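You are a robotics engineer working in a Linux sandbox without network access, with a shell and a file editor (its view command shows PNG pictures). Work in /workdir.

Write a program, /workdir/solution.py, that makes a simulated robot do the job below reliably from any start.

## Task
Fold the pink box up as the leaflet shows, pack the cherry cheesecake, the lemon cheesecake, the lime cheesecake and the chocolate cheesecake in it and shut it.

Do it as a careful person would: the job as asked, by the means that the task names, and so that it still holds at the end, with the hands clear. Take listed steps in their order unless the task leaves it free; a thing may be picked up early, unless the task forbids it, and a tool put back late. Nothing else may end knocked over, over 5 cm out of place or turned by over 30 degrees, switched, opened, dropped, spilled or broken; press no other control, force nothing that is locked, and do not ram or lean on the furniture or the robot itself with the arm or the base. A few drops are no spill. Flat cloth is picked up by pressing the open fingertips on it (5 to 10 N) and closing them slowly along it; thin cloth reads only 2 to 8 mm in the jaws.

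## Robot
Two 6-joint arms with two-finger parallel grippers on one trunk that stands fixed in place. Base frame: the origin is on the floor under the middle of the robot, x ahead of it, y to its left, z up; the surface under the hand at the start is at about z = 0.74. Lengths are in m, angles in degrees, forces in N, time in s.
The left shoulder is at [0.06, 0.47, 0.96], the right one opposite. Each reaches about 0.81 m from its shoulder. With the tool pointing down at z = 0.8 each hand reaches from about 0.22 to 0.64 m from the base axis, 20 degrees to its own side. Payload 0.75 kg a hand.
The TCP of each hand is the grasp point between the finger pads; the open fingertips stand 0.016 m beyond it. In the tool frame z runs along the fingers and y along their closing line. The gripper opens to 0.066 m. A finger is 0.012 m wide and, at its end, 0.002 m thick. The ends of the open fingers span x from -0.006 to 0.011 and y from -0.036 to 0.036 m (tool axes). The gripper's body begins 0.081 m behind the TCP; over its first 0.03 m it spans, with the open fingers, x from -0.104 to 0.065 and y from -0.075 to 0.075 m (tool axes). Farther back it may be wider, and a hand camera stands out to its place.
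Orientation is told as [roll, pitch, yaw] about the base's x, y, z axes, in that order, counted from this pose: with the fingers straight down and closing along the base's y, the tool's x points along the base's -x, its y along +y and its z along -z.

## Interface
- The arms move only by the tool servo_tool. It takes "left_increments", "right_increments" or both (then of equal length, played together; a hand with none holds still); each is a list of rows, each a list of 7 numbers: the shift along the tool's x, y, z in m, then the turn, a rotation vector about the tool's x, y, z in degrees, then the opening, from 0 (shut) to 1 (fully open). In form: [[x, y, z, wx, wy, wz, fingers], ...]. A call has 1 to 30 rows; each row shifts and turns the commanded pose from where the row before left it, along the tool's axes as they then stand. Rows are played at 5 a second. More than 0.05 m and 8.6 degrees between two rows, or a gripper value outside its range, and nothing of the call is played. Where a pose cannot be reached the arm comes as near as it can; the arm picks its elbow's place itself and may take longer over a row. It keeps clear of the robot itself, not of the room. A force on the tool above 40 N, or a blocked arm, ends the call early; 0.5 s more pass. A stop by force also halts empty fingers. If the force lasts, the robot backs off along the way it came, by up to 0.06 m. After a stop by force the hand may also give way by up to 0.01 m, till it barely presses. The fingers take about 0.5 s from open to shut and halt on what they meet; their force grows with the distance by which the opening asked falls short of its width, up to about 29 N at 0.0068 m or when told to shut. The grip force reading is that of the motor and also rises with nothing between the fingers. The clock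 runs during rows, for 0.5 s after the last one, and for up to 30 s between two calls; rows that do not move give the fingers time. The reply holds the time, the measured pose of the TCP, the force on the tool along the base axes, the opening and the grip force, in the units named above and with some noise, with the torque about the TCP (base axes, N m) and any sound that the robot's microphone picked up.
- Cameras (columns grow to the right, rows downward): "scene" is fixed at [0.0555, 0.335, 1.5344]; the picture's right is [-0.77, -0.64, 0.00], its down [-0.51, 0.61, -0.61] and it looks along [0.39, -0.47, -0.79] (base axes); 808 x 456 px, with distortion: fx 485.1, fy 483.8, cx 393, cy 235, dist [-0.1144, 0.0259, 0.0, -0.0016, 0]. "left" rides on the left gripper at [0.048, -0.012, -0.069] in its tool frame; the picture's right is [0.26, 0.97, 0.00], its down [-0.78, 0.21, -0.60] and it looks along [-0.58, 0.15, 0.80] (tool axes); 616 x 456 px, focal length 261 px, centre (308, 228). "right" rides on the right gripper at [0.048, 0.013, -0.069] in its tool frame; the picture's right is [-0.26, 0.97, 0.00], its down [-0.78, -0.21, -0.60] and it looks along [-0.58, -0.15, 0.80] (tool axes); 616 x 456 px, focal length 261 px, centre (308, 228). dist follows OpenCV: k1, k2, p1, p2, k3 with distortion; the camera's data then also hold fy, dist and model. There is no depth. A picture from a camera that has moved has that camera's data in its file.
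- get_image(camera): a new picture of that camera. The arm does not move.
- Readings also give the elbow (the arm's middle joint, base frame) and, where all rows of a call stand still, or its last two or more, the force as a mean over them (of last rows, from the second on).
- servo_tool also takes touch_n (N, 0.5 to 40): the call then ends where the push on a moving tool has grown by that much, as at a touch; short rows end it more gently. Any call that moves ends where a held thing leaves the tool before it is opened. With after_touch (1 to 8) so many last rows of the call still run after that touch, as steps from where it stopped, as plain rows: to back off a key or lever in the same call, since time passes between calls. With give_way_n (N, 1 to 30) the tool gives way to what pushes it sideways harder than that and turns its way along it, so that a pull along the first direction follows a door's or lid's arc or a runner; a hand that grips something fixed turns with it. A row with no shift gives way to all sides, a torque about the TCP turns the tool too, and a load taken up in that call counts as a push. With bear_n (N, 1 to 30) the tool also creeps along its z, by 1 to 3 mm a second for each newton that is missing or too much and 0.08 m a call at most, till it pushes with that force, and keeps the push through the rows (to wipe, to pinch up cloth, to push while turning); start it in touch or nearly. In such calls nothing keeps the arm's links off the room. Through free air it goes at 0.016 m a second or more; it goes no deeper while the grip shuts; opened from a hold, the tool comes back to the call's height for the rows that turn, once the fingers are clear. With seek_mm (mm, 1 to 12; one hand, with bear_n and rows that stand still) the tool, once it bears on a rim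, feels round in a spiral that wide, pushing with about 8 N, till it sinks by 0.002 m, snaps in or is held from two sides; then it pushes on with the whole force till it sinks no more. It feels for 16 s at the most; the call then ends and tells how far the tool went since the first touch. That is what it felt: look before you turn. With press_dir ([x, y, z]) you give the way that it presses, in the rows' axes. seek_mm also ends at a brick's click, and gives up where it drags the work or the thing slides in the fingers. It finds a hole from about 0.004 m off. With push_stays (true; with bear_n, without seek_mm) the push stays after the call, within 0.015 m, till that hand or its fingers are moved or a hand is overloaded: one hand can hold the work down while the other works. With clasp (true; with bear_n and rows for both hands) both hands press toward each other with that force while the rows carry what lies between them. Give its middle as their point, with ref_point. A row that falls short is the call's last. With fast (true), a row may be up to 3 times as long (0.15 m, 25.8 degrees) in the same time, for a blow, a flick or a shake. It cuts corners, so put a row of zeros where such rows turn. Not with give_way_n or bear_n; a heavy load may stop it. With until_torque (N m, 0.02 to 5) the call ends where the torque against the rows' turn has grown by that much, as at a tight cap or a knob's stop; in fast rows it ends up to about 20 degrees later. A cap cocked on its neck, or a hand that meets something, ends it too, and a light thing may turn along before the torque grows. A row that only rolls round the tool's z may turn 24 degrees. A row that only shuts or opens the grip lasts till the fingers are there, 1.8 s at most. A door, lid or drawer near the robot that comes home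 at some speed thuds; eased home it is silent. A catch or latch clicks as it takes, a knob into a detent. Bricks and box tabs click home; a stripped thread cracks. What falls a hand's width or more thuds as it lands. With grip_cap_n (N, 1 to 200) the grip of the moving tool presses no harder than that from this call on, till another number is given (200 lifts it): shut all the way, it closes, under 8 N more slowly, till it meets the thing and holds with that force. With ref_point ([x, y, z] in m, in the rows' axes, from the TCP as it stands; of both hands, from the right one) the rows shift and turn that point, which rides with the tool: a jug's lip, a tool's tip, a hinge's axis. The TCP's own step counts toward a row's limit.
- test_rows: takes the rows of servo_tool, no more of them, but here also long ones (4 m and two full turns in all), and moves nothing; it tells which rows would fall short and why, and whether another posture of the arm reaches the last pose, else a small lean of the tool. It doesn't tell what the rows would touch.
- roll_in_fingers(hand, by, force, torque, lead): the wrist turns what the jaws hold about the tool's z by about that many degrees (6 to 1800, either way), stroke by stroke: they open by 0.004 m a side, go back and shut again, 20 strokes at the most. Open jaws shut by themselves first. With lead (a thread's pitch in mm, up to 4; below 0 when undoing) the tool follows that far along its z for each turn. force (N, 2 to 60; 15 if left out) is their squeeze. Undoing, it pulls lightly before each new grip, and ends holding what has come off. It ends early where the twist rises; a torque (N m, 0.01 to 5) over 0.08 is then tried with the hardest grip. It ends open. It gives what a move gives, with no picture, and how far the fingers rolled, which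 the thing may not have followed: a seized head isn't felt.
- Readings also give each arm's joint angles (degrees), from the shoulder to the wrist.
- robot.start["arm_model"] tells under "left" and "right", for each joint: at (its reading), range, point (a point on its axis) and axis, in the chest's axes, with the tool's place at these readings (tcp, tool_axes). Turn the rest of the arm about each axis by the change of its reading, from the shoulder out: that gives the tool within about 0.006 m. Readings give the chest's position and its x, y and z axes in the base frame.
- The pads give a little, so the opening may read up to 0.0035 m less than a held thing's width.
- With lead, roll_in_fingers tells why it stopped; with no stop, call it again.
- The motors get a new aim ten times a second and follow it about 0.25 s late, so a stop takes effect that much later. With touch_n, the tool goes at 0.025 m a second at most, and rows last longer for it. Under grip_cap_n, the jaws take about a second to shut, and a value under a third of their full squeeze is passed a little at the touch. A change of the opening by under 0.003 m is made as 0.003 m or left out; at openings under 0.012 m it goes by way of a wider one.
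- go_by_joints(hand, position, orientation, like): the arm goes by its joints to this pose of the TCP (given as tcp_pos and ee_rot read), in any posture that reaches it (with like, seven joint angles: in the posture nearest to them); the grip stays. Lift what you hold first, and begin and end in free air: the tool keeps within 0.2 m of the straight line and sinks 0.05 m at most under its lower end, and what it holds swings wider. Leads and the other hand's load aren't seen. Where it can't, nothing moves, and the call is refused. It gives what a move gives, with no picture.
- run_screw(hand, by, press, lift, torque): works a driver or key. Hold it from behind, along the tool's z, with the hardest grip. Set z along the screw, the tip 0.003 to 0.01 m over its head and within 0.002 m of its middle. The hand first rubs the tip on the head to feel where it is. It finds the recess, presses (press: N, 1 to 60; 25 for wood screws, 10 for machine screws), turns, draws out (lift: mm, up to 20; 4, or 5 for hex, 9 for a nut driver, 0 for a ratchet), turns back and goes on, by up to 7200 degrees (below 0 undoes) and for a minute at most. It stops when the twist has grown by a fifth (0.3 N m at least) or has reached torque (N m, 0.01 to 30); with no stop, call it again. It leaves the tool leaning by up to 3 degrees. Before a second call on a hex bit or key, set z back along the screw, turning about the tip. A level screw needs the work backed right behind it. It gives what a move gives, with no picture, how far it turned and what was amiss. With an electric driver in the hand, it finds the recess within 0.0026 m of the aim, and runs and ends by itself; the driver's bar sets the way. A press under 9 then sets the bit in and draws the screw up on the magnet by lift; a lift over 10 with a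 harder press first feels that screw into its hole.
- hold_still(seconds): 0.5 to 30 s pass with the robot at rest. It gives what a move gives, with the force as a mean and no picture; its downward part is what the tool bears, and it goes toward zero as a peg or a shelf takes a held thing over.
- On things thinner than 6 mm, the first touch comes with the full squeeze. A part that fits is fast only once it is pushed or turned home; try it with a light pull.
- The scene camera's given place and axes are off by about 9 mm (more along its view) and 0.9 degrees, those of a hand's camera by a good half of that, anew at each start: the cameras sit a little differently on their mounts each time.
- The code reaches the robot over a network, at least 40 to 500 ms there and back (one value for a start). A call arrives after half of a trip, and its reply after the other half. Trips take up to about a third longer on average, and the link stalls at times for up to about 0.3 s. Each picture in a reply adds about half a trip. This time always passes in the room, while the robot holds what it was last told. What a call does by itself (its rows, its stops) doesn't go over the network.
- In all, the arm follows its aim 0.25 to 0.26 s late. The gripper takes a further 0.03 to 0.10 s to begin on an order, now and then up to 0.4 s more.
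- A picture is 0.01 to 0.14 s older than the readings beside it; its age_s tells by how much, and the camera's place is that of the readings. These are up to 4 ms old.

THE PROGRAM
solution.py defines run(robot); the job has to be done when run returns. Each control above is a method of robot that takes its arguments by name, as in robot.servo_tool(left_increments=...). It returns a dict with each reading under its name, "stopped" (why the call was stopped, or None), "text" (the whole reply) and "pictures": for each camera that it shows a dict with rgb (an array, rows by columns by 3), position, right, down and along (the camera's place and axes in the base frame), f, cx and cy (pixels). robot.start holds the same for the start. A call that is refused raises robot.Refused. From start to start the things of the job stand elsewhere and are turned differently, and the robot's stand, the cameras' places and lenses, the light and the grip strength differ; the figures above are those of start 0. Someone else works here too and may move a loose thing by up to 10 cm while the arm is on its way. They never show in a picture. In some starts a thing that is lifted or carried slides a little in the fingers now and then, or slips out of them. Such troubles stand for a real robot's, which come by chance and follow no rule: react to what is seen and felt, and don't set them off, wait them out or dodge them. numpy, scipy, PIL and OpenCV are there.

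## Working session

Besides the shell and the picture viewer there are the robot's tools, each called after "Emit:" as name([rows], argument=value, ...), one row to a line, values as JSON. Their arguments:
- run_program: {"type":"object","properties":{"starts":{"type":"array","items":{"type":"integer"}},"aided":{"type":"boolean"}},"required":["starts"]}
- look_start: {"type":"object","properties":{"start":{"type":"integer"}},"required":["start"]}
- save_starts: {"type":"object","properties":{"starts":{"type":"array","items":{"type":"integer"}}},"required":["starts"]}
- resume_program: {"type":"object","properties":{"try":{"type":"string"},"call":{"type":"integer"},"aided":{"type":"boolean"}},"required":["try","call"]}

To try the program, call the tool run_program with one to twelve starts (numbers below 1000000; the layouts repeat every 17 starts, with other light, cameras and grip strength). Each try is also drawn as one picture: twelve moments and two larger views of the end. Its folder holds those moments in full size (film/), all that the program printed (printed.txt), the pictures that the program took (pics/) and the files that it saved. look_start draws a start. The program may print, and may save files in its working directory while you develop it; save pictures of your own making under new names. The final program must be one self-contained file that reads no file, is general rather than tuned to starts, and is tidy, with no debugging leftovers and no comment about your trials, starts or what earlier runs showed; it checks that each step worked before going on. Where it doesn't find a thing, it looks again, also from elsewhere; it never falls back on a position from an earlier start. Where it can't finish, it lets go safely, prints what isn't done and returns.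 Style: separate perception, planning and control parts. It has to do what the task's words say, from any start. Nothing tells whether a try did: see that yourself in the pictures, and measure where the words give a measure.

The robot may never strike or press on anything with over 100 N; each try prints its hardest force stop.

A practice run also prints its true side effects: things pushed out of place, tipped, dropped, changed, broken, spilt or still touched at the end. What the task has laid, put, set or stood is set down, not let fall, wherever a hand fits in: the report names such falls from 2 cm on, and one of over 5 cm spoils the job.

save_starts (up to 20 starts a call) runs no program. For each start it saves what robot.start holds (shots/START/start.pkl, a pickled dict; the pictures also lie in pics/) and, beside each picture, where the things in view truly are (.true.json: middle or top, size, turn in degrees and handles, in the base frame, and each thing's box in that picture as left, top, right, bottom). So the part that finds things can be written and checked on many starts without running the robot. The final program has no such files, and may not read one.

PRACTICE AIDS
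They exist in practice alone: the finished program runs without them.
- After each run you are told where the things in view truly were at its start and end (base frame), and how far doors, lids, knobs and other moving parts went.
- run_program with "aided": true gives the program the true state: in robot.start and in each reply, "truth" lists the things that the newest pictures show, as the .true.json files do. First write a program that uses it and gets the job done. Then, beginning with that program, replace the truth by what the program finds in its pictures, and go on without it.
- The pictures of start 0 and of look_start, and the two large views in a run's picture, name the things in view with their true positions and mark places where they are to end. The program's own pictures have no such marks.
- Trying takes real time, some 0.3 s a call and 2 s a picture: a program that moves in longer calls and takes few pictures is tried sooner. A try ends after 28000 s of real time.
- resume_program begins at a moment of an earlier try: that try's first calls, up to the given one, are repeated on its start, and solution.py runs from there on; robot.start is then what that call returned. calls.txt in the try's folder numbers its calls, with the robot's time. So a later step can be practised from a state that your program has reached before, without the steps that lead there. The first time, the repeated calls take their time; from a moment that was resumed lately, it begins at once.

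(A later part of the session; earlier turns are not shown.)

```bash
cd /workdir; ls; wc -l src/*.py; cat solution.py; cat src/base.py src/core.py
```

```text
o.sh
pics
runs
shots
solution.py
src
start0
tmp
   39 src/base.py
  145 src/boxmodel.py
  273 src/core.py
   49 src/dev.py
   25 src/exp1.py
  179 src/job.py
  710 total
import sys;sys.path.insert(0,'/workdir/src')
from job import *
def run(robot):
    rig=resume(robot,'/workdir/runs/030_start4/roll.pkl');w=rig.w;j=Job(rig);h='right'
    j.draw_in();save(rig,'drawn');j.flatten();save(rig,'closed');snap(rig,rig.look('left'));snap(rig,rig.look('scene'))
import numpy as np, pickle, cv2, os, time
from scipy.spatial.transform import Rotation as Rot
DOWN=np.diag([-1.,1.,-1.])
sind=lambda a:np.sin(np.radians(a));cosd=lambda a:np.cos(np.radians(a));tand=lambda a:np.tan(np.radians(a))
def rot(v): return Rot.from_rotvec(v).as_matrix()
def rotvec(R): return Rot.from_matrix(R).as_rotvec()
def rpy2R(rpy): return Rot.from_euler('xyz',rpy,degrees=True).as_matrix()@DOWN
def pose(R=np.eye(3),p=(0,0,0)):
    T=np.eye(4);T[:3,:3]=R;T[:3,3]=p;return T
def inv(T): return pose(T[:3,:3].T,-T[:3,:3].T@T[:3,3])
def read_pose(r,h): return pose(rpy2R(r[h+'_ee_rot']),r[h+'_tcp_pos'])
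def cam_pose(c):
    R=np.array([c['right'],c['down'],c['along']]).T
    u,_,v=np.linalg.svd(R); return pose(u@v,c['position'])
class Kin:
    J=[0,1,3,4,5,6]
    def __init__(s,st,h):
        m=st['arm_model'][h];C=pose(np.array(st['chest axes']).T,st['chest position'])
        C=pose(np.eye(3),[0,0,0.96])
        s.q0=np.radians(m['at'])[s.J];s.lim=np.radians(m['range'])[s.J]
        s.pt=np.array(m['point'])[s.J]+C[:3,3];s.ax=np.array(m['axis'])[s.J];s.ax/=np.linalg.norm(s.ax,axis=1)[:,None]
        u,_,v=np.linalg.svd(np.array(m['tool_axes']).T)
        s.T0=C@pose(u@v,m['tcp'])
    def fk(s,q,jac=False):
        T=np.eye(4);A=[];P=[]
        for a,p,d in zip(s.ax,s.pt,q-s.q0):
            A.append(T[:3,:3]@a);P.append(T[:3,:3]@p+T[:3,3]);R=cv2.Rodrigues(a*d)[0];T=T@pose(R,p-R@p)
        T=T@s.T0
        if not jac:return T
        A=np.array(A);P=np.array(P)
        return T,np.vstack([np.cross(A,T[:3,3]-P).T,A.T]),P
    def ik(s,T,q):
        q=q.copy()
        for _ in range(60):
            F,J,_p=s.fk(q,True);e=np.r_[T[:3,3]-F[:3,3],cv2.Rodrigues(T[:3,:3]@F[:3,:3].T)[0].ravel()]
            if np.abs(e).max()<1e-6:break
            d=np.linalg.solve(J.T@J+1e-6*np.eye(6),J.T@e);q+=d*min(1,0.3/np.abs(d).max())
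            q=np.clip(q,s.lim[:,0],s.lim[:,1])
        return q,np.abs(e).max()
from boxmodel import *
HANDS=('left','right');TABLE=0.74;OPEN=0.066
TIP=np.array([0.0025,0,0.016])
def unit(v): v=np.asarray(v,float);return v/np.linalg.norm(v)
def apply(T,p): return np.asarray(p,float)@T[:3,:3].T+T[:3,3]
def cuboid(x,y,z): return np.array([(a,b,c) for a in x for b in y for c in z],float)/1000
def hand_parts(h,width):
    """convex pieces of a gripper in its tool frame"""
    blade=np.vstack([cuboid((-2.4,7.4),(0,1.8),(16,)),cuboid((-24,29),(5,25),(-44,))])
    heel=np.vstack([cuboid((-24,29),(5,25),(-44,)),cuboid((-20,25),(5,34),(-80,))])
    P=[(p+[0,width/2,0])*[1,s,1] for s in(1,-1) for p in(blade,heel)];y=13 if h=='right' else -13
    return P+[cuboid((-24,28),(-75,75),(-81,-118)),cuboid((40,65),(y-11,y+11),(-66,-88)),cuboid((-108,-55),(-23,23),(-95,-150)),cuboid((-36,26),(-26,26),(-118,-215))]
STIFF=np.array([165.,210,300,80,150,13])
class Arm:
    """kinematics by the readings, the commanded pose, and the joints' play"""
    def __init__(s,st,h):
        s.h=h;s.kin=Kin(st,h);s.cmd=read_pose(st,h);s.q=s.kin.q0.copy();s.grip=1.0;s.read(st)
        s.aim=s.q.copy();s.way=np.zeros(6);s.mount=inv(s.tcp)@cam_pose(st['pictures'][h]);s.push=np.zeros(6)
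        s.fr=np.radians(np.r_[0,1.25,0.35,0,0,0,0.17,1.1,0.47,0.15,0.25,0.18,2.0,1.7])
        s.frP=np.diag(np.radians(np.r_[0.03,0.25,0.2,0.1,0.1,0.05,0.05,0.25,0.12,0.05,0.08,0.05,1,0.5])**2)
    def read(s,r):
        h=s.h;s.tcp=read_pose(r,h);s.q=s.kin.ik(s.tcp,np.radians(r[h+'_joint angles'])[Kin.J])[0]
        s.width=r[h+'_grip_width'];s.force=np.array(r.get(h+'_mean force',r[h+'_force']));s.squeeze=r[h+'_grip_force']
    def play(s,q,way):
        """matrix that takes the sag and friction figures to (reading - command) of each joint"""
        P=s.kin.fk(q,True)[2];far=np.hypot(*(P[4]-P[1])[:2])-0.45
        A=np.c_[np.eye(6),-np.diag(way),np.zeros((6,2))];A[1,12:]=far,-way[1]*far
        return A
    def command(s,q,push):
        """pose to command so that the joints come to q and the tool pushes with this wrench"""
        s.way=np.clip(s.way+(q-s.aim)/np.radians(0.12),-1,1);s.aim=q;s.push=push
        size=np.linalg.norm(push[:3]);way=s.way*(1-0.5*min(1,size/18))
        J=s.kin.fk(q,True)[1];rub=np.linalg.lstsq(J.T,STIFF*((s.play(q,0*way)-s.play(q,way))@s.fr),rcond=1e-3)[0]
        if size>1:push=push*min(1,max(10,31-rub[:3]@push[:3]/size)/size)
        return s.kin.fk(q-s.play(q,way)@s.fr+J.T@push/STIFF)
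    def learn(s,moved):
        qc,err=s.kin.ik(s.cmd,s.q);short=(s.aim-s.q)*s.way>np.radians(0.05)
        use=(np.abs(s.way)>0.99)&((moved*s.way>np.radians(0.3))|short)
        if err>1e-4 or not use.any():return
        A=s.play(s.q,s.way)[use];r=(s.q-qc)[use]-A@s.fr
        if np.abs(r).max()>np.radians(2.0):return
        s.frP+=np.diag(np.radians(np.r_[.01,.06,.04,.02,.02,.02,.01,.05,.03,.01,.01,.01,0,0])**2)
        K=s.frP@A.T@np.linalg.inv(A@s.frP@A.T+np.diag(np.radians([.06,.15,.15,.1,.1,.15])[use]**2))
        s.fr+=K@r;s.frP-=K@A@s.frP
SL={'left':0,'right':18};SC=36;BX=42;AN=47
class World:
    """one Kalman filter for the arms' errors, the cameras' mounts, the box's pose and its folds"""
    WANDER=np.radians([0.25,0.25,0.3,0.45,0.45,0.4])
    def __init__(s,st,arms):
        s.arms=arms;n=AN+len(NAMES);s.x=np.zeros(n);s.x[BX+2]=TABLE
        hand=np.r_[np.radians([1.5,1.2,1.2,3,3,3]),s.WANDER,0.004,0.004,0.007,[0.006]*3]
        s.P=np.diag(np.r_[hand,hand,[0.01]*3,[0.012]*3,0.03,0.03,0.0005,0.15,1e-5,[1e-4]*len(NAMES)]**2)
        s.seen={h:arms[h].q.copy() for h in HANDS};s.scene=cam_pose(st['pictures']['scene'])
    @property
    def ang(s):return s.x[AN:]
    @property
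    def box(s):return pose(rot([0,0,s.x[BX+3]]),s.x[BX:BX+3])
    def deg(s,n):return float(np.degrees(s.ang[IDX[n]]))
    def offset(s,h,q):
        i=SL[h];return s.x[i:i+6]+s.x[i+6:i+12]*s.keep(h,q)
    def keep(s,h,q):return np.exp(-np.linalg.norm(q-s.seen[h])/1.2)
    def tool(s,h):
        a=s.arms[h];return a.kin.fk(a.q+s.offset(h,a.q))
    def drift(s,h):
        q=s.arms[h].q;k=s.keep(h,q);i=slice(SL[h]+6,SL[h]+12)
        s.x[i]*=k;s.P[i]*=k;s.P[:,i]*=k;s.P[i,i]+=np.diag(s.WANDER**2*(1-k*k)+np.radians(0.03)**2);s.seen[h]=q.copy()
    def loosen(s,i,sigma,value=None):
        s.P[i,i]+=sigma**2
        if value is not None:
            s.P[i]=0;s.P[:,i]=0;s.P[i,i]=sigma**2;s.x[i]=value
    def nudge(s,shift,turn):
        for i,v in((BX,shift),(BX+1,shift),(BX+3,turn)):s.loosen(i,v)
    def expect(s,n,deg,sigma):s.loosen(AN+IDX[n],np.radians(sigma),np.radians(deg))
    def camera(s,name,q=None):
        """true pose of a camera, and its change with the state"""
        J=np.zeros((6,len(s.x)))
        if name=='scene':T,i=s.scene,SC
        else:
            a=s.arms[name];k=SL[name];F,Jq,P=a.kin.fk(q+s.x[k:k+6]+s.x[k+6:k+12],True);T=F@a.mount;i=k+12
        C=T@pose(rot(s.x[i+3:i+6]),s.x[i:i+3]);J[:3,i:i+3]=T[:3,:3];J[3:,i+3:i+6]=T[:3,:3]
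        if name!='scene':J[:,k:k+6]=J[:,k+6:k+12]=np.vstack([np.cross(Jq[3:].T,C[:3,3]-P).T,Jq[3:]])
        return C,J
    def shot(s,name,c):
        pic=Picture(c);pic.name=name;pic.q=None;pic.level=levels(pic)
        if name!='scene':
            a=s.arms[name];pic.q=a.kin.ik(pic.given@inv(a.mount),a.q)[0];s.drift(name)
        C,_=s.camera(name,pic.q);m=np.zeros((pic.h,pic.w),np.uint8)
        for h in HANDS:
            T=inv(C)@s.tool(h)
            for part in hand_parts(h,s.arms[h].width)[:2 if False else 8]:
                X=apply(T,part)
                if h==name and len(part)==8 and X[:,2].min()<0.012:continue
                if X[:,2].min()>0.005:cv2.fillConvexPoly(m,cv2.convexHull(np.clip(pic.pixel(X),-3000,3000).astype(np.int32)),1)
        pic.robot=cv2.dilate(m,np.ones((5,5),np.uint8))>0;pic.lum=np.where(pic.robot&(pic.pink<pic.level[0]),0,pic.lum).astype(np.float32)
        return pic
    def solve(s,measure,reaches,noise):
        """iterated robust update; measure(reach) gives the Jacobian, the offsets and the weights"""
        x0=s.x.copy();W=np.linalg.inv(s.P)
        for reach in reaches:
            J,off,w=measure(reach);d=np.zeros(len(x0));sig=max(noise,reach/5)
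            for it in range(6):
                r=off-J@d;u=w/(1+(r/(reach/4*(2 if it==0 else 1)))**2)**2/sig**2
                A=J.T@(J*u[:,None])+W;d=np.linalg.solve(A,J.T@(u*off)-W@(s.x-x0))
            s.x+=d
        s.P=np.linalg.inv(A);s.P=(s.P+s.P.T)/2
        return off-J@d,w
    def fit_box(s,pics,reaches=(12,8,5,3,2.5)):
        def one(pic,reach):
            C,Jc=s.camera(pic.name,pic.q);B=s.box;c=contours(pic,inv(B)@C,s.ang);off,w=search(pic,c,reach,pic.level)
            X=apply(B,c['X']);m=c['m']@B[:3,:3].T;J=-np.c_[m,np.cross(X-C[:3,3],m)]@Jc
            J[:,BX:BX+3]=m;J[:,BX+3]=np.cross(X-B[:3,3],m)[:,2]
            J[:,AN:]=np.einsum('njc,nc->nj',np.cross(c['H'][None,:,1],c['X'][:,None]-c['H'][None,:,0]),c['m'])*MOVES[c['k']]
            pic.c_last=c;pic.open=pic.at(pic.lum,c['uv']+2*c['n'])>pic.level[1] if len(off) else w>0
            return J*c['gain'][:,None],off,w
        r,w=s.solve(lambda reach:[np.concatenate(a) for a in zip(*(one(p,reach) for p in pics))],reaches,1.2)
        hit=(w>0)&(np.abs(r)<1.2);k=np.concatenate([p.c_last['k'] for p in pics]);op=np.concatenate([p.open&p.c_last['outer'] for p in pics])
        s.support={n:(int(np.sum(hit&(k==i))),int(np.sum((op|hit)&(k==i)))) for i,n in enumerate(NAMES)}
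        return int(np.sum(hit&op)),int(op.sum())
    def fit_fingers(s,pic):
        h=pic.name;a=s.arms[h];i=SL[h]+12;X=[];D=[];O=[];mm=lambda x,y,z,g:np.array([x,g*(a.width*500+y),z])/1000
        for g in(1,-1):
            for p,q,t,o in(((7.4,FT,16),FO,np.linspace(.08,.75,14),(1,0,0)),((FB,0,16),FI,np.linspace(.08,1.2,18),(-1,-g,0)),((7.4,0,16),(FB,0,16),np.linspace(.25,.8,6),(0,-g,.3))):
                p,q=mm(*p,g),mm(*q,g);X+=list(p+t[:,None]*(q-p));D+=[q-p]*len(t);O+=[o]*len(t)
        X,D,O=np.array(X),np.array(D),np.array(O,float);red=pic.soft[...,0].copy()
        def view(m,Y):return pic.pixel(apply(inv(a.mount@pose(rot(m[3:]),m[:3])),Y))
        def measure(reach):
            m=s.x[i:i+6];u=view(m,X);t=view(m,X+0.01*D)-u;n=np.c_[t[:,1],-t[:,0]];n/=np.linalg.norm(n,axis=1)[:,None]
            n*=np.sign(np.sum(n*(view(m,X+1e-3*O)-u),1))[:,None]
            st=np.arange(-reach-3,reach+3.01,.5);l=pic.at(red,u[:,None]+st[None,:,None]*n[:,None]);k=np.arange(6,len(st)-6)
            sc=np.log((l[:,k+4]+10)/(l[:,k-4]+10))*(l[:,k+4]>60);j=sc.argmax(1);r=np.arange(len(j));ok=sc[r,j]>.45;j+=6
            lo,hi=l[r,j-6],l[r,j+6];mix=np.clip((l[r[:,None],j[:,None]+np.arange(-6,7)]-hi[:,None])/(lo-hi+1e-6)[:,None],0,1)
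            J=np.zeros((len(X),len(s.x)));J[:,i:i+6]=np.array([np.sum((view(m+e,X)-u)*n,1)/1e-6 for e in np.eye(6)*1e-6]).T
            return J,st[j-6]+.5*(mix.sum(1)-.5),ok*1.0
        r,w=s.solve(measure,(45,30,20,12,6,3),0.6)
        return float(np.mean((w>0)&(np.abs(r)<0.8)))
    def silhouette(s,pic,C,F,k=4):
        m=np.zeros((pic.h//k,pic.w//k),np.uint8);T=inv(C)@F
        for i,_,_,q in PIECES:
            X=q@T[i,:3,:2].T+T[i,:3,3]+T[i,:3,2]*CARD/2
            if X[:,2].max()>0.03:cv2.fillConvexPoly(m,np.clip((pic.pixel(X)+.5)/k*8-4,-3e4,3e4).astype(np.int32),1,shift=3)
        return m
    def evidence(s,pic,k=4):
        e=np.where(pic.lum<pic.level[1],0,np.where(pic.pink>pic.level[0],1,-1)).astype(np.float32)
        return cv2.resize(e,(pic.w//k,pic.h//k),interpolation=cv2.INTER_AREA)
    def find_box(s,pics,spread=(0.12,0.12,0.6)):
        """coarse search of the box's place by its silhouette"""
        F=frames(s.ang)[0];V=[(p,s.camera(p.name,p.q)[0],s.evidence(p)) for p in pics];rng=np.random.default_rng(0)
        score=lambda b:sum(float(np.sum(e*s.silhouette(p,inv(pose(rot([0,0,b[2]]),[b[0],b[1],TABLE]))@C,F))) for p,C,e in V)
        B=s.x[[BX,BX+1,BX+3]]+rng.uniform(-1,1,(200,3))*spread;B[0]=s.x[[BX,BX+1,BX+3]];S=np.array([score(b) for b in B]);sp=np.array(spread)/3
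        for it in range(9):
            top=np.argsort(-S)[:8];N=B[top][rng.integers(0,8,50)]+rng.normal(size=(50,3))*sp;sp*=0.65
            B=np.vstack([B[top],N]);S=np.r_[S[top],[score(b) for b in N]]
        for i,v,sg in zip((BX,BX+1,BX+3),B[np.argmax(S)],(0.03,0.03,0.15)):s.loosen(i,sg,v)
        return S.max()
FT,FB,FO,FI=1.75,-2.43,(15.43,19.41,-24),(-16.77,3.91,-24)
class Unreachable(Exception):pass
class Key:
    """a waypoint: true tool pose, jaw width (None keeps it), force to push with at a point of the tool"""
    def __init__(s,T,width=None,force=(0,0,0),at=(0,0,0),rows=0):
        s.T=T;s.width=width;s.push=np.r_[force,np.cross(T[:3,:3]@(TIP+at),force)];s.rows=rows
class Rig:
    def __init__(s,robot,st):
        s.robot=robot;s.arms={h:Arm(st,h) for h in HANDS};s.w=World(st,s.arms);s.last=st
        s.goal={h:s.w.tool(h) for h in HANDS};s.calls=0;s.text=''
    def take(s,r):
        s.last=r;s.calls+=1
        for a in s.arms.values():a.read(r)
        extra=[l for l in r['text'].split('\n') if not l.startswith(('left_','right_','chest','t:','left joints','right joints','truth','stops so far'))]
        s.text+=' '.join(extra)
        if extra or r['stopped']:print('  !',r['t'],extra)
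        if r['stopped']:
            for h in HANDS:s.resync(h)
    def resync(s,h):
        a=s.arms[h];a.cmd=a.tcp.copy();a.aim=a.q.copy();a.push=np.zeros(6);s.goal[h]=s.w.tool(h)
    def look(s,name):
        r=s.robot.get_image(camera=name);s.calls+=1;s.truth=r.get('truth')
        return s.w.shot(name,r['pictures'][name])
    def joints(s,h,T,q):
        q,err=s.arms[h].kin.ik(T,q+s.w.offset(h,q))
        if err>2e-3:raise Unreachable(f'{h} cannot reach {T[:3,3].round(3)} {err:.3f}')
        return q-s.w.offset(h,q)
    def posture(s,h,T):
        """joint readings for a pose, the forearm unrolled as far as can be"""
        a=s.arms[h];found=[]
        for roll in(0,-2.1,2.1):
            try:found.append(s.joints(h,T,np.r_[a.q[:3],0,1.2,roll]))
            except Unreachable:continue
            if abs(found[-1][3])<1.5:return found[-1]
        if not found:raise Unreachable(f'{h} cannot reach {T[:3,3].round(3)}')
        return min(found,key=lambda q:abs(q[3]))
    def reaches(s,h,poses,margin=6):
        """whether the arm can go through these poses with its joints well within their range"""
        a=s.arms[h]
        try:
            q=s.posture(h,poses[0])
            for T in poses:
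                q=s.joints(h,T,q);P=a.kin.fk(q,True)[2]
                if np.degrees(np.minimum(q-a.kin.lim[:,0],a.kin.lim[:,1]-q)).min()<margin or np.linalg.norm(P[4]-P[1])>0.59:return False
        except Unreachable:return False
        return True
    def path(s,h,keys,step,turn):
        """poses, openings and pushes, a row each, through the keys"""
        a=s.arms[h];A,g0,p0=s.goal[h],a.grip,a.push;out=[]
        for key in keys:
            if not isinstance(key,Key):key=Key(key)
            B=key.T;g=g0 if key.width is None else key.width/OPEN
            u,v=apply(A,TIP),apply(B,TIP);rv=rotvec(B[:3,:3]@A[:3,:3].T)
            n=int(np.ceil(max(np.linalg.norm(v-u)/step,np.degrees(np.linalg.norm(rv))/turn,np.linalg.norm((key.push-p0)[:3])/6,key.rows,1)))
            for t in np.arange(1,n+1)/n:
                R=rot(rv*t)@A[:3,:3];out.append((pose(R,u+(v-u)*t-R@TIP),g,p0+(key.push-p0)*t))
            A,g0,p0=B,g,key.push
        return out
    def rows(s,h,path):
        a=s.arms[h];rows=[];Q=[a.aim]
        for T,g,push in path:Q.append(s.joints(h,T,Q[-1]))
        for (T,g,push),q in zip(path,Q[1:]):
            C=a.command(q,push);D=inv(a.cmd)@C;v=rotvec(D[:3,:3])
            k=int(max(np.linalg.norm(D[:3,3])/0.049,np.degrees(np.linalg.norm(v))/8.5))+1
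            for i in range(k):rows.append([float(x) for x in(*(rot(-v*i/k)@D[:3,3]/k),*np.degrees(v/k),np.clip(g,0,1))])
            a.cmd=C;a.grip=g;s.goal[h]=T
        return rows
    def move(s,step=0.03,turn=7,rest=1,free=False,opts={},**keys):
        q0={h:s.arms[h].q.copy() for h in keys};R={h:s.rows(h,s.path(h,k if isinstance(k,list) else [k],step,turn)) for h,k in keys.items()}
        n=max(map(len,R.values()))+rest
        for h in R:R[h]+=[[0.]*6+[float(np.clip(s.arms[h].grip,0,1))]]*(n-len(R[h]))
        for i in range(0,n,30):
            s.take(s.robot.servo_tool(**{h+'_increments':R[h][i:i+30] for h in R},**opts))
            if s.last['stopped']:return False
        if free:
            for h in R:s.arms[h].learn(s.arms[h].q-q0[h])
        return True
    def error(s,h):return apply(s.w.tool(h),TIP)-apply(s.goal[h],TIP)
    def rebase(s,h,T):
        """take T as the goal without counting the change as a movement of the joints"""
        a=s.arms[h];a.aim=s.joints(h,T,a.q);s.goal[h]=T
    def settle(s,h,tol=0.001,tries=3):
        """in free air: correct until the fingertips are at their goal"""
        for _ in range(tries):
            if np.linalg.norm(s.error(h))<tol:break
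            s.arms[h].aim=s.arms[h].q.copy();s.move(free=True,**{h:s.goal[h]})
    def jump(s,h,T):
        """absolute move by joints; fixes the commanded pose"""
        a=s.arms[h];q0=a.q.copy();a.aim=q0;q=s.joints(h,T,q0);C=a.command(q,np.zeros(6))
        s.take(s.robot.go_by_joints(hand=h,position=C[:3,3].tolist(),orientation=Rot.from_matrix(C[:3,:3]@DOWN).as_euler('xyz',degrees=True).tolist(),like=np.degrees(np.insert(q,2,0)).tolist()))
        if not s.last['stopped']:a.cmd=C;s.goal[h]=T;a.learn(a.q-q0)
def grip_pose(tip,z,y,at=(0,0,0)):
    """tool pose with fingers along z, closing along y, and the point at (from between the tips) on tip"""
    z=unit(z);x=unit(np.cross(y,z));R=np.c_[x,np.cross(z,x),z];return pose(R,np.asarray(tip,float)-R@(TIP+at))
from scipy.spatial import ConvexHull
import functools
@functools.lru_cache(maxsize=200)
def hand_shape(h,mm):
    """points along a gripper's edges, which piece each is on, and the pieces' faces"""
    pts=[];who=[];faces=[]
    for i,p in enumerate(hand_parts(h,mm/1000)):
        H=ConvexHull(p);faces.append(np.unique(H.equations.round(6),axis=0))
        for a,b in {tuple(sorted(e)) for t in H.simplices for e in((t[0],t[1]),(t[1],t[2]),(t[0],t[2]))}:
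            e=np.linspace(p[a],p[b],int(np.linalg.norm(p[a]-p[b])/(0.008 if i in(0,2) else 0.015))+2);pts.append(e);who+=[i]*len(e)
    pts,k=np.unique(np.vstack(pts).round(5),axis=0,return_index=True)
    return pts,np.array(who)[k],faces
def box_gap(X,lo,hi):
    d=np.maximum(np.array(lo)-X,X-np.array(hi));return np.linalg.norm(np.maximum(d,0),axis=1)+np.minimum(d.max(1),0)
def hand_gap(X,h,T,width):
    Y=apply(inv(T),X);return np.min([(Y@f[:,:3].T+f[:,3]).max(1) for f in hand_shape(h,round(width*1000))[2]],0)
def card_gap(X,F):
    """distance of the points from each panel"""
    g=np.full((len(NAMES),len(X)),np.inf)
    for i,N,c,_ in PIECES:g[i]=np.minimum(g[i],(apply(inv(F[i]),X)@N.T-c).max(1))
    return g
def gaps(rig,h,T,width=None):
    a=rig.arms[h];pts,who,_=hand_shape(h,round((a.width if width is None else width)*1000));X=apply(T,pts);o='left' if h=='right' else 'right'
    body=(who!=0)&(who!=2);cg=card_gap(apply(inv(rig.w.box),X[body]),frames(rig.w.ang)[0]).min(1)
    return dict(table=round(1e3*(X[body,2].min()-TABLE)),plat=round(1e3*box_gap(X,(-.3,-.6,0),(0.18,.6,.833)).min()),other=round(1e3*hand_gap(X,o,rig.goal[o],rig.arms[o].width).min()),card=(round(1e3*cg.min()),NAMES[cg.argmin()]))
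```

```bash
cd /workdir; cat src/job.py src/dev.py
```

```text
from dev import *
UP=np.array([0.,0,1]);BLADE=1.75
def rest_angle(deg,held=0):return max(0,(0.60+0.06*min(1,held/30)**0.6)*(deg-12))
class Crease:
    """a fold whose parent lies flat: plane geometry (mm) of a hand that stands on the parent and pinches the panel's edge"""
    def __init__(s,name,hinge,out,length,sign,tilt=45,inset=26,lip=0):
        s.lip=lip;s.first=41 if lip else 26;s.flat=5;s.hinges=[name,'top'] if lip else [name];s.name=name;s.hinge=np.array([*hinge,0.]);s.out=np.array([*out,0.]);s.L=length;s.sign=sign;s.tilt=tilt;s.inset=inset
    def deg(s,w):return sum(w.deg(n) for n in s.hinges)
    def rest(s,fold,held=0):return rest_angle(fold-10*(s.lip>0),held)
    def corners(s,d,fold,roll):
        """panel corners from the standing finger: along the closing line, and up the fingers"""
        e=np.array([cosd(fold),sind(fold)]);n=np.array([e[1],-e[0]])*1.5
        X=np.array([n,s.L*e+n,s.L*e-n])+[d+BLADE+s.lip*cosd(fold/2),s.lip*sind(fold/2)-1.5]
        return X@[cosd(roll),sind(roll)]-BLADE,X@[-sind(roll),cosd(roll)]
    def width(s,d,fold,roll):
        a,b=s.corners(d,fold,roll);w=(a-np.maximum(b,0)*tand(5))[1:].max()
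        return max(w,np.interp(0,b[:2],a[:2])) if b[1]>0 else w
    def roll(s,d,fold,depth):
        """roll at which the edge stands this far up the closing finger"""
        R=np.arange(-2,s.tilt+.1,.5);return float(np.interp(-depth,[-s.corners(d,fold,r)[1][1] for r in R],R))
    def key(s,box,d,roll,w,lift=0,press=0,ask=None,rows=0,brace=0):
        c=s.out*cosd(roll)+UP*sind(roll);at=np.array([0,-s.sign*(w/2+BLADE)/1000,0])
        T=box@grip_pose((s.hinge-s.out*(d+BLADE)+UP*(3+lift))/1000,s.out*sind(roll)-UP*cosd(roll),s.sign*c,at)
        return Key(T,(w if ask is None else ask)/1000,-press*UP-brace*box[:3,:3]@s.out,at,rows)
CREASES={c.name:c for c in(Crease('sideL',(-81.5,0),(-1,0),49.2,-1,48,20),Crease('sideR',(81.5,0),(1,0),49.2,1,48,20),
    Crease('wingL',(-77.1,217),(-1,0),40.4,-1),Crease('wingR',(77.1,217),(1,0),40.4,1),
    Crease('flap',(0,276.2),(0,1),40.8,1),Crease('inner',(0,-128.3),(0,-1),47.7,1,42,16,6.5))}
class Grasp:
    """a hold on a panel's two faces: the fingertips' point and the fingers' direction in the flat blank (mm)"""
    def __init__(s,name,point,way,sign):
        s.name=name;s.local=grip_pose((point[0]/1000,point[1]/1000,CARD/2),(*way,0),(0,0,sign))
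    def pose(s,box,ang,back=0,**deg):
        ang=ang.copy()
        for n,v in deg.items():ang[IDX[n]]=np.radians(v)
        return box@frames(ang)[0][IDX[s.name]]@s.local@pose(p=(0,0,-back/1000))
def ear_grasp(name,lean=0):
    sx=1 if name[-1]=='R' else -1;sy=-1 if name[0]=='f' else 1
    return Grasp(name,(sx*107,sy*121),(-sx*cosd(lean),sy*sind(lean)),sy)
class Job:
    def __init__(s,rig):s.rig=rig;s.w=rig.w
    def see(s,name,tag='',reaches=(20,12,8,5,3,2.5)):return see(s.rig,name,tag,reaches=reaches)
    def tip(s,h,at=(0,0,0)):return apply(inv(s.w.box),apply(s.w.tool(h),TIP+at))*1e3
    def route(s,h,key,height=90):
        """keys up, across and down to a key, the wrist turning the way its range allows"""
        rig=s.rig;key=key if isinstance(key,Key) else Key(key);z=TABLE+height/1000;a=rig.arms[h]
        def raised(T):return pose(T[:3,:3],T[:3,3]+UP*max(0,z-apply(T,TIP)[2]))
        A,Z=raised(rig.goal[h]),raised(key.T);qa=rig.joints(h,A,a.aim);qb=rig.posture(h,Z);n=int(np.abs(qb-qa).max()/0.7)+1;keys=[A]
        for t in np.arange(1,n)/n:
            R=a.kin.fk(qa+(qb-qa)*t+s.w.offset(h,qa))[:3,:3];keys.append(Key(pose(R,apply(A,TIP)*(1-t)+apply(Z,TIP)*t-R@TIP),key.width))
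        return keys+[Key(Z,key.width),key]
    def travel(s,h,key,height=90):return s.rig.move(free=True,turn=8,**{h:s.route(h,key,height)})
    def stand(s,c,d,roll,w,press):
        """set the standing finger down; returns the box frame as felt"""
        rig=s.rig;h='right';B=s.w.box
        rig.move(right=c.key(B,d,roll,w,7),step=0.015,free=True);rig.settle(h)
        rig.move(right=[c.key(B,d,roll,w,1),c.key(B,d,roll,w,0,5)],step=0.003)
        B=pose(B[:3,:3],B[:3,3]+np.clip(rig.error(h),-.004,.004));rig.rebase(h,c.key(B,d,roll,w).T)
        rig.move(right=c.key(B,d,roll,w,0,press))
        return B
    def pinch(s,c,target,held=0,press=22):
        """one pinch of a panel's edge, rolled inward as far as the hold allows"""
        rig=s.rig;h='right';arm=rig.arms[h]
        def start():
            f=max(0,c.deg(s.w));r=-2.8 if f<c.flat else max(-1,(f-40)*0.45);return f,r,min(c.inset,(62-c.width(0,f,r))/cosd(r))
        f0,r0,d=start();s.travel(h,c.key(s.w.box,d,r0,66,c.L*sind(f0)+25));s.see(h,c.name)
        f0,r0,d=start();B=s.stand(c,d,r0,66,press);depth=c.corners(d,f0,r0)[1][1]
        def key(f,r,press=press,**k):return c.key(B,d,r,c.width(d,f,r),0,press,**k)
        if f0-r0<22:
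            rig.move(right=key(f0,r0,ask=0,rows=4,brace=2),rest=3,opts=dict(grip_cap_n=11 if f0<c.flat else 8));plan=[(f0,r0)]
            for f in np.arange(f0+5,(c.first if f0<c.flat else target)+.1,5):
                if plan[-1][1]<min(44,c.tilt-1):plan.append((f,c.roll(d,f,depth)))
            rig.move(right=[key(f,r,ask=0,brace=3) for f,r in plan[1:]]);f,r=plan[-1];show(rig,h,f'{f:.0f} {r:.0f} w {c.width(d,f,r):.1f}');rig.look(h);print(truth(rig))
            rest=c.rest(f);back=[p for p in plan[::-2] if p[0]>rest];rig.move(right=[key(f,r,16,ask=0,brace=2) for f,r in back])
        else:
            plan=[];last=66
            for f in np.arange(f0,target+.1,1.):
                r=np.interp(f,(f0,min(target,c.tilt+90)),(r0,min(c.tilt,target-50)));w=c.width(d,f,r)
                if w<last-3.3:plan.append((f,r));last=w
            if target-plan[-1][0]>3:plan.append((target,r))
            rig.move(right=[key(f,r,ask=c.width(d,f,r)-(1 if f<r+85 else 2+(f-r-85)/8),brace=2) for f,r in plan],turn=4,opts=dict(grip_cap_n=200));f,r=plan[-1];show(rig,h,f'{f:.0f} {r:.0f} w {c.width(d,f,r):.1f}');rig.look(h);print(truth(rig))
            if held:rig.take(rig.robot.hold_still(seconds=held))
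            rest=c.rest(f,held);back=[p for p in plan[::-2][1:] if p[0]>rest] or plan[:1];rig.move(right=[key(f,r,14) for f,r in back])
        f,r=back[-1];w=c.width(d,f,r);r2=max(0,min(r,rest-60));w2=min(66,c.width(d,rest,r2)+12)
        w=min(66,max(w,arm.width*1000)+4);w2=max(w,w2)
        rig.move(right=[c.key(B,d,r,w,0,6,rows=2),c.key(B,d,r,w,4),c.key(B,d,r2,w2,9,rows=3),c.key(B,d,r2,w2,65)],step=0.015,opts=dict(grip_cap_n=200))
        s.w.expect(c.name,rest,8);s.w.nudge(0.008,0.03)
    def survey(s,at=(0,60,170)):
        s.travel('right',Key(B(s.rig,at,(0,0,-1),(1,0,0)),OPEN));s.see('right','survey',(30,20,12,8,5,3,2.5))
    def fold(s,c,target,held,least):
        for i in range(5):
            if c.deg(s.w)>least:break
            s.pinch(c,target,held);s.survey((0,c.hinge[1]+60,170))
    def slide(s,goal,side):
        """take a standing side by its faces and slide the box to a pose"""
        rig=s.rig;h='right';c=CREASES[side]
        def grip(box,lift=0):
            f=s.w.deg(side);e=c.out*cosd(f)+UP*sind(f)
            return box@grip_pose((c.hinge+e*(22+lift)+UP*1.5)/1000,-e,c.sign*(c.out*sind(f)-UP*cosd(f)))
        s.travel(h,Key(grip(s.w.box,50),0.04));s.see(h,'grip');B0=s.w.box
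        rig.move(right=grip(B0),step=0.012,free=True);rig.settle(h,0.002);rig.move(right=Key(rig.goal[h],0,rows=3),opts=dict(grip_cap_n=200))
        a=np.r_[B0[:2,3],s.w.x[BX+3]];n=int(max(np.linalg.norm(goal[:2]-a[:2])/0.01,abs(goal[2]-a[2])/0.05))+1
        boxes=[pose(rot([0,0,b[2]]),[b[0],b[1],TABLE]) for b in np.linspace(a,goal,n+1)[1:]]
        rig.move(right=[grip(b) for b in boxes])
        rig.move(right=[Key(grip(boxes[-1]),0.04,rows=3),grip(boxes[-1],60)],step=0.015)
        s.w.x[[BX,BX+1,BX+3]]=goal;s.w.nudge(0.008,0.05)
    def left_key(s,tip,lean,force=(0,0,0),width=0):
        t,psi=lean;z=rot([0,0,np.radians(psi)])@[0,sind(t),-cosd(t)];at=np.array([0.005,0,0])
        return Key(B(s.rig,tip,z,(-cosd(psi),-sind(psi),0),at),width,s.w.box[:3,:3]@force,at)
    def hold(s,tip=(0,-168,3),press=20,leans=((32,0),(40,0),(42,10),(45,20),(50,25))):
        rig=s.rig;h='left';tip=np.array(tip,float)
        lean=next(l for l in leans if rig.reaches(h,[s.left_key(tip,l).T]));print('lean',lean)
        s.travel(h,s.left_key(tip+[0,0,60],lean,width=OPEN),120);p=rig.look(h);print('fingers',s.w.fit_fingers(p),s.w.fit_box([p],(40,30,20,12,8,5,3,2.5)));snap(rig,p,'left')
        rig.move(left=s.left_key(tip+[0,0,10],lean),step=0.015,free=True);rig.settle(h,0.002)
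        rig.move(left=[s.left_key(tip,lean,(0,0,-4)),s.left_key(tip,lean,(0,0,-press))],step=0.004);show(rig,h,'holds')
    def twist(s,g,target,fixed={},held=0,gap=26,approach=45):
        """grip a panel by its faces, fold it to the target and ease it back to where it rests"""
        rig=s.rig;h='right';w=s.w;n=g.name
        s.travel(h,Key(g.pose(w.box,w.ang,approach),gap/1000));s.see(h,n);f0=w.deg(n);B=w.box;ang=w.ang.copy()
        rig.move(right=g.pose(B,ang),step=0.012,free=True);rig.settle(h,0.002);rig.move(right=Key(rig.goal[h],0,rows=3),opts=dict(grip_cap_n=200));show(rig,h,'grip')
        def at(f,back=0):return g.pose(B,ang,back,**{n:f},**fixed)
        rest=rest_angle(target,held)
        for a,b in((f0,60),(60,110),(110,target)):
            rig.move(right=[at(f) for f in np.linspace(a,b,int((b-a)/7)+2)]);show(rig,h,b);w.expect(n,b,1);snap(rig,rig.look(h));print(truth(rig))
        if held:rig.take(rig.robot.hold_still(seconds=held))
        rig.move(right=[at(f) for f in np.linspace(target,rest,int((target-rest)/7)+2)[1:]]+[Key(at(rest),0.02,rows=3),at(rest,approach)],step=0.012)
        w.expect(n,rest,5);w.nudge(0.004,0.03)
    def let_go(s,h,lift=70):
        rig=s.rig;T=rig.goal[h];rig.move(step=0.015,**{h:[Key(T),pose(T[:3,:3],T[:3,3]+UP*lift/1000)]})
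    def pin(s,tip=(0,10,3),lean=18,press=19):
        """hold the box down with both right fingertips"""
        rig=s.rig;h='right';tip=np.array(tip,float);z=(0,-sind(lean),-cosd(lean));at=np.array([-0.005,0,0])
        def key(up,f=0):return Key(B(rig,tip+UP*up,z,(-1,0,0),at),0.05,-f*UP,at)
        s.travel(h,key(70),110);s.see(h,'pin')
        rig.move(right=key(8),step=0.015,free=True);rig.settle(h,0.002);rig.move(right=[key(0,4),key(0,press)],step=0.004);show(rig,h,'pins')
    def jaw_key(s,box,y,z,tilt,w,finger,x=0,force=(0,0),ask=None,rows=0):
        """left jaws in the box's lengthwise plane, the tip of the lower (-1) or upper (1) finger at y, z"""
        at=np.array([0,-finger*w/2000,0]);T=box@grip_pose(np.array([x,y,z])/1000,(0,sind(tilt),-cosd(tilt)),(0,-cosd(tilt),-sind(tilt)),at)
        return Key(T,(w if ask is None else ask)/1000,box[:3,:3]@[0,*force],at,rows)
    def peek(s,tag,cam='right',h='left'):
        show(s.rig,h,tag);snap(s.rig,s.rig.look(cam),tag);print('    ',truth(s.rig))
    def raise_front(s):
        rig=s.rig;h='left';w=s.w;k=lambda y,z,**o:s.jaw_key(box,y,z,32,56,-1,**o);box=w.box
        s.travel(h,k(-195,50),110);p=rig.look(h);print('fingers',w.fit_fingers(p),w.fit_box([p],(40,30,20,12,8,5,3,2.5)));snap(rig,p,'left');box=w.box
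        rig.move(left=k(-190,6),step=0.015,free=True);rig.settle(h,0.002)
        rig.move(left=[k(-165,5,force=(1,0)),k(-130,7,force=(2,0)),k(-104,26,force=(3,1)),k(-85,40,force=(3,0))],step=0.007);s.peek('up')
        rig.move(left=[k(-100,36),k(-125,42),k(-165,80),k(-210,75)],step=0.012);s.peek('off')
        w.expect('front',42,6)
    def roll_front(s):
        rig=s.rig;h='left';w=s.w;box=w.box
        def k(y,z,tilt,ww,force=(0,0),less=0):
            for tilt in range(tilt,48,2):
                key=s.jaw_key(box,y,z,tilt,ww,1,force=force,ask=ww-less)
                if rig.reaches(h,[key.T]):break
            return key
        rig.move(left=[k(-160,70,45,50),k(-145,72,45,50)],step=0.012,free=True)
        rig.move(left=[k(-108,87,45,50,(1,0)),k(-72,90,45,50,(2,-1)),k(-50,78,45,56,(2,-2)),k(-47,65,45,56,(1,-3))],step=0.007,rest=10);s.peek('peck')
        rig.move(left=[k(-52,78,45,56),k(-75,90,45,56),k(-100,90,45,56)],step=0.01);s.peek('back')
        rig.move(left=[k(-80,84,45,54,(1,-1)),k(-62,73,45,54,(1,-2)),k(-58,60,45,54,(0,-3))],step=0.006);s.peek('level')
        rig.move(left=[k(-58,49,40,46,(0,-5)),k(-59,40,36,40,(0,-6))],step=0.004);s.peek('-35')
        rig.move(left=[k(-58,35,32,32,(0,-6),2),k(-58,30,30,26,(0,-6),3)],step=0.004);s.peek('146')
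    def wall_key(s,box,z,tilt,width,x=0,y=-75.75,rows=0,force=(0,0)):
        T=box@grip_pose(np.array([x,y,z])/1000,(0,sind(tilt),-cosd(tilt)),(0,-cosd(tilt),-sind(tilt)));return Key(T,width/1000,box[:3,:3]@[0,*force],rows=rows)
    def draw_in(s):
        rig=s.rig;h='left';w=s.w;box=w.box
        s.let_go('right',90)
        new=box@pose(p=(0,-0.075,0));mid=box@pose(p=(0,-0.04,0))
        rig.move(left=[s.wall_key(mid,27,18,17,y=-72),s.wall_key(new,22,9,14,y=-73)],step=0.008,turn=3,opts=dict(grip_cap_n=200));w.x[BX:BX+2]=new[:2,3];w.nudge(0.004,0.02)
        w.expect('front',90,1);w.expect('top',45,3);w.expect('inner',120,3);w.expect('sideL',87,2);w.expect('sideR',87,2)
    def flatten(s,x=-52,lean=66):
        rig=s.rig;h='left';w=s.w;box=w.box
        def k(y,z,force=(0,0)):
            at=np.array([0.0085,0,-0.01]);return Key(B(rig,(x,y,z),(0,-sind(lean),-cosd(lean)),(1,0,0),at),0,box[:3,:3]@[0,*force],at)
        print(gaps(rig,'right',k(-76,55).T,0),rig.reaches('right',[k(-76,55).T]))
        s.travel('right',k(-10,100),140);s.see('right','top')
        rig.move(right=[k(-77,75),k(-77,63)],step=0.012,free=True);rig.settle('right',0.002)
        rig.move(right=[k(-77,57,(0,-5)),k(-75,53,(3,-15)),k(-74,52,(3,-24))],step=0.002,rest=3);s.peek('pressed',h='right');show(rig,h)
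        rig.move(left=s.wall_key(box,22,8,0,rows=3),rest=3);s.peek('squeezed',h='right');show(rig,h)
        rig.move(right=[k(-74,56),k(-70,75),k(0,110)],step=0.012);s.peek('right off')
        rig.move(left=s.wall_key(box,22,8,30,rows=3),rest=3);s.peek('open')
from core import *
import sys
np.set_printoptions(precision=1,suppress=True,linewidth=200)
SHORT={'pink box right side':'sideR','pink box left side':'sideL','pink box right back ear':'bearR','pink box left back ear':'bearL','pink box right front ear':'fearR','pink box left front ear':'fearL','pink box back wall':'back','pink box front wall':'front','pink box inner wall':'inner','pink box wall top':'top','pink box lid':'lid','pink box lid flap':'flap','pink box right lid wing':'wingR','pink box left lid wing':'wingL'}
AB=dict(sideR='sR',sideL='sL',bearR='bR',bearL='bL',fearR='fR',fearL='fL',wingR='wR',wingL='wL',front='F',top='T',inner='I',back='B',lid='L',flap='P')
def brief(o):return ' '.join(f'{AB[n]}{o[n]:.0f}' for n in AB if n in o and abs(o[n])>2)
def truth(rig,tr=None):
    tr=tr or rig.truth or [];o={SHORT[t['name']]:t['now'] for t in tr if t['name'] in SHORT}
    b=[t for t in tr if t['name']=='pink box']
    return (f"T({b[0]['centre'][0]*1e3:.0f} {b[0]['centre'][1]*1e3:.0f} {b[0]['yaw']%360:.0f}{' tilt %d'%b[0]['tilt'] if b[0]['tilt'] else ''}) " if b else 'T ')+brief(o)
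def est(rig):
    w=rig.w;return f"E({w.x[BX]*1e3:.0f} {w.x[BX+1]*1e3:.0f} {np.degrees(w.x[BX+3]):.0f}) "+brief({n:w.deg(n) for n in NAMES})
def save(rig,name):
    r=rig.robot;rig.robot=None;pickle.dump(rig,open(f'{name}.pkl','wb'));rig.robot=r;print('saved',name,'call',rig.calls)
def load(robot,path):
    rig=pickle.load(open(path,'rb'));rig.robot=robot;return rig
class Tee:
    def __init__(s):s.f=open('out.txt','w')
    def write(s,t):s.f.write(t);s.f.flush()
    def flush(s):pass
if '/runs/' in os.getcwd():sys.stdout=Tee()
NPIC=[0]
def snap(rig,pic,tag=''):
    w=rig.w;C=inv(w.box)@w.camera(pic.name,pic.q)[0];o=draw(pic,C,w.ang,1)
    cv2.putText(o,f'{NPIC[0]} {tag}',(5,20),0,.6,(255,255,255),2);cv2.imwrite(f'v{NPIC[0]:02d}.png',o);NPIC[0]+=1
def see(rig,name,tag='',fit=True,reaches=(12,8,5,3,2.5)):
    p=rig.look(name);cheat(rig);n=rig.w.fit_box([p],reaches) if fit else None;snap(rig,p,tag);print(NPIC[0]-1,tag,name[0],'%d/%d'%n if fit else '',est(rig) if fit else '','|',truth(rig));return p
def tipb(rig,h,at=(0,0,0)):return apply(inv(rig.w.box),apply(rig.w.tool(h),TIP+at))*1e3
def ints(v):return '['+' '.join('%.0f'%x for x in v)+']'
def show(rig,h,tag='',at=(0,0,0)):
    R=rig.w.box[:3,:3];print(' ',tag,h[0],'tip',ints(tipb(rig,h,at)),'err',ints(rig.error(h)@R*1e3),'F',ints(rig.arms[h].force@R),'w %.1f sq %.0f'%(rig.arms[h].width*1e3,rig.arms[h].squeeze))
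def B(rig,tip,z,y,at=(0,0,0)):return rig.w.box@grip_pose(np.array(tip)/1000,z,y,at)
def survey(robot):
    st=robot.start;rig=Rig(robot,st);w=rig.w
    w.x[BX:BX+2]=0.43,-0.18;w.x[BX+3]=np.pi
    P=[w.shot(n,st['pictures'][n]) for n in('right','scene')]
    print('fingers',w.fit_fingers(P[0]));w.find_box(P);print(est(rig))
    print(w.fit_box(P,(30,20,12,8,5,3,2.5)),est(rig));rig.goal={h:w.tool(h) for h in HANDS}
    return rig
def resume(robot,path):
    rig=load(robot,path)
    for a in rig.arms.values():a.read(robot.start)
    return rig
def cheat(rig):
    w=rig.w
    for t in rig.truth or []:
        if t['name'] in SHORT and abs(w.deg(SHORT[t['name']])-t['now'])>1:w.expect(SHORT[t['name']],t['now'],0.7)
        if t['name']=='pink box' and np.linalg.norm(np.array(t['centre'][:2])-w.x[BX:BX+2])>0.011:
            print('  cheat pose');w.loosen(BX,.01,t['centre'][0]);w.loosen(BX+1,.01,t['centre'][1]);w.loosen(BX+3,.05,np.radians(t['yaw']%360))
```

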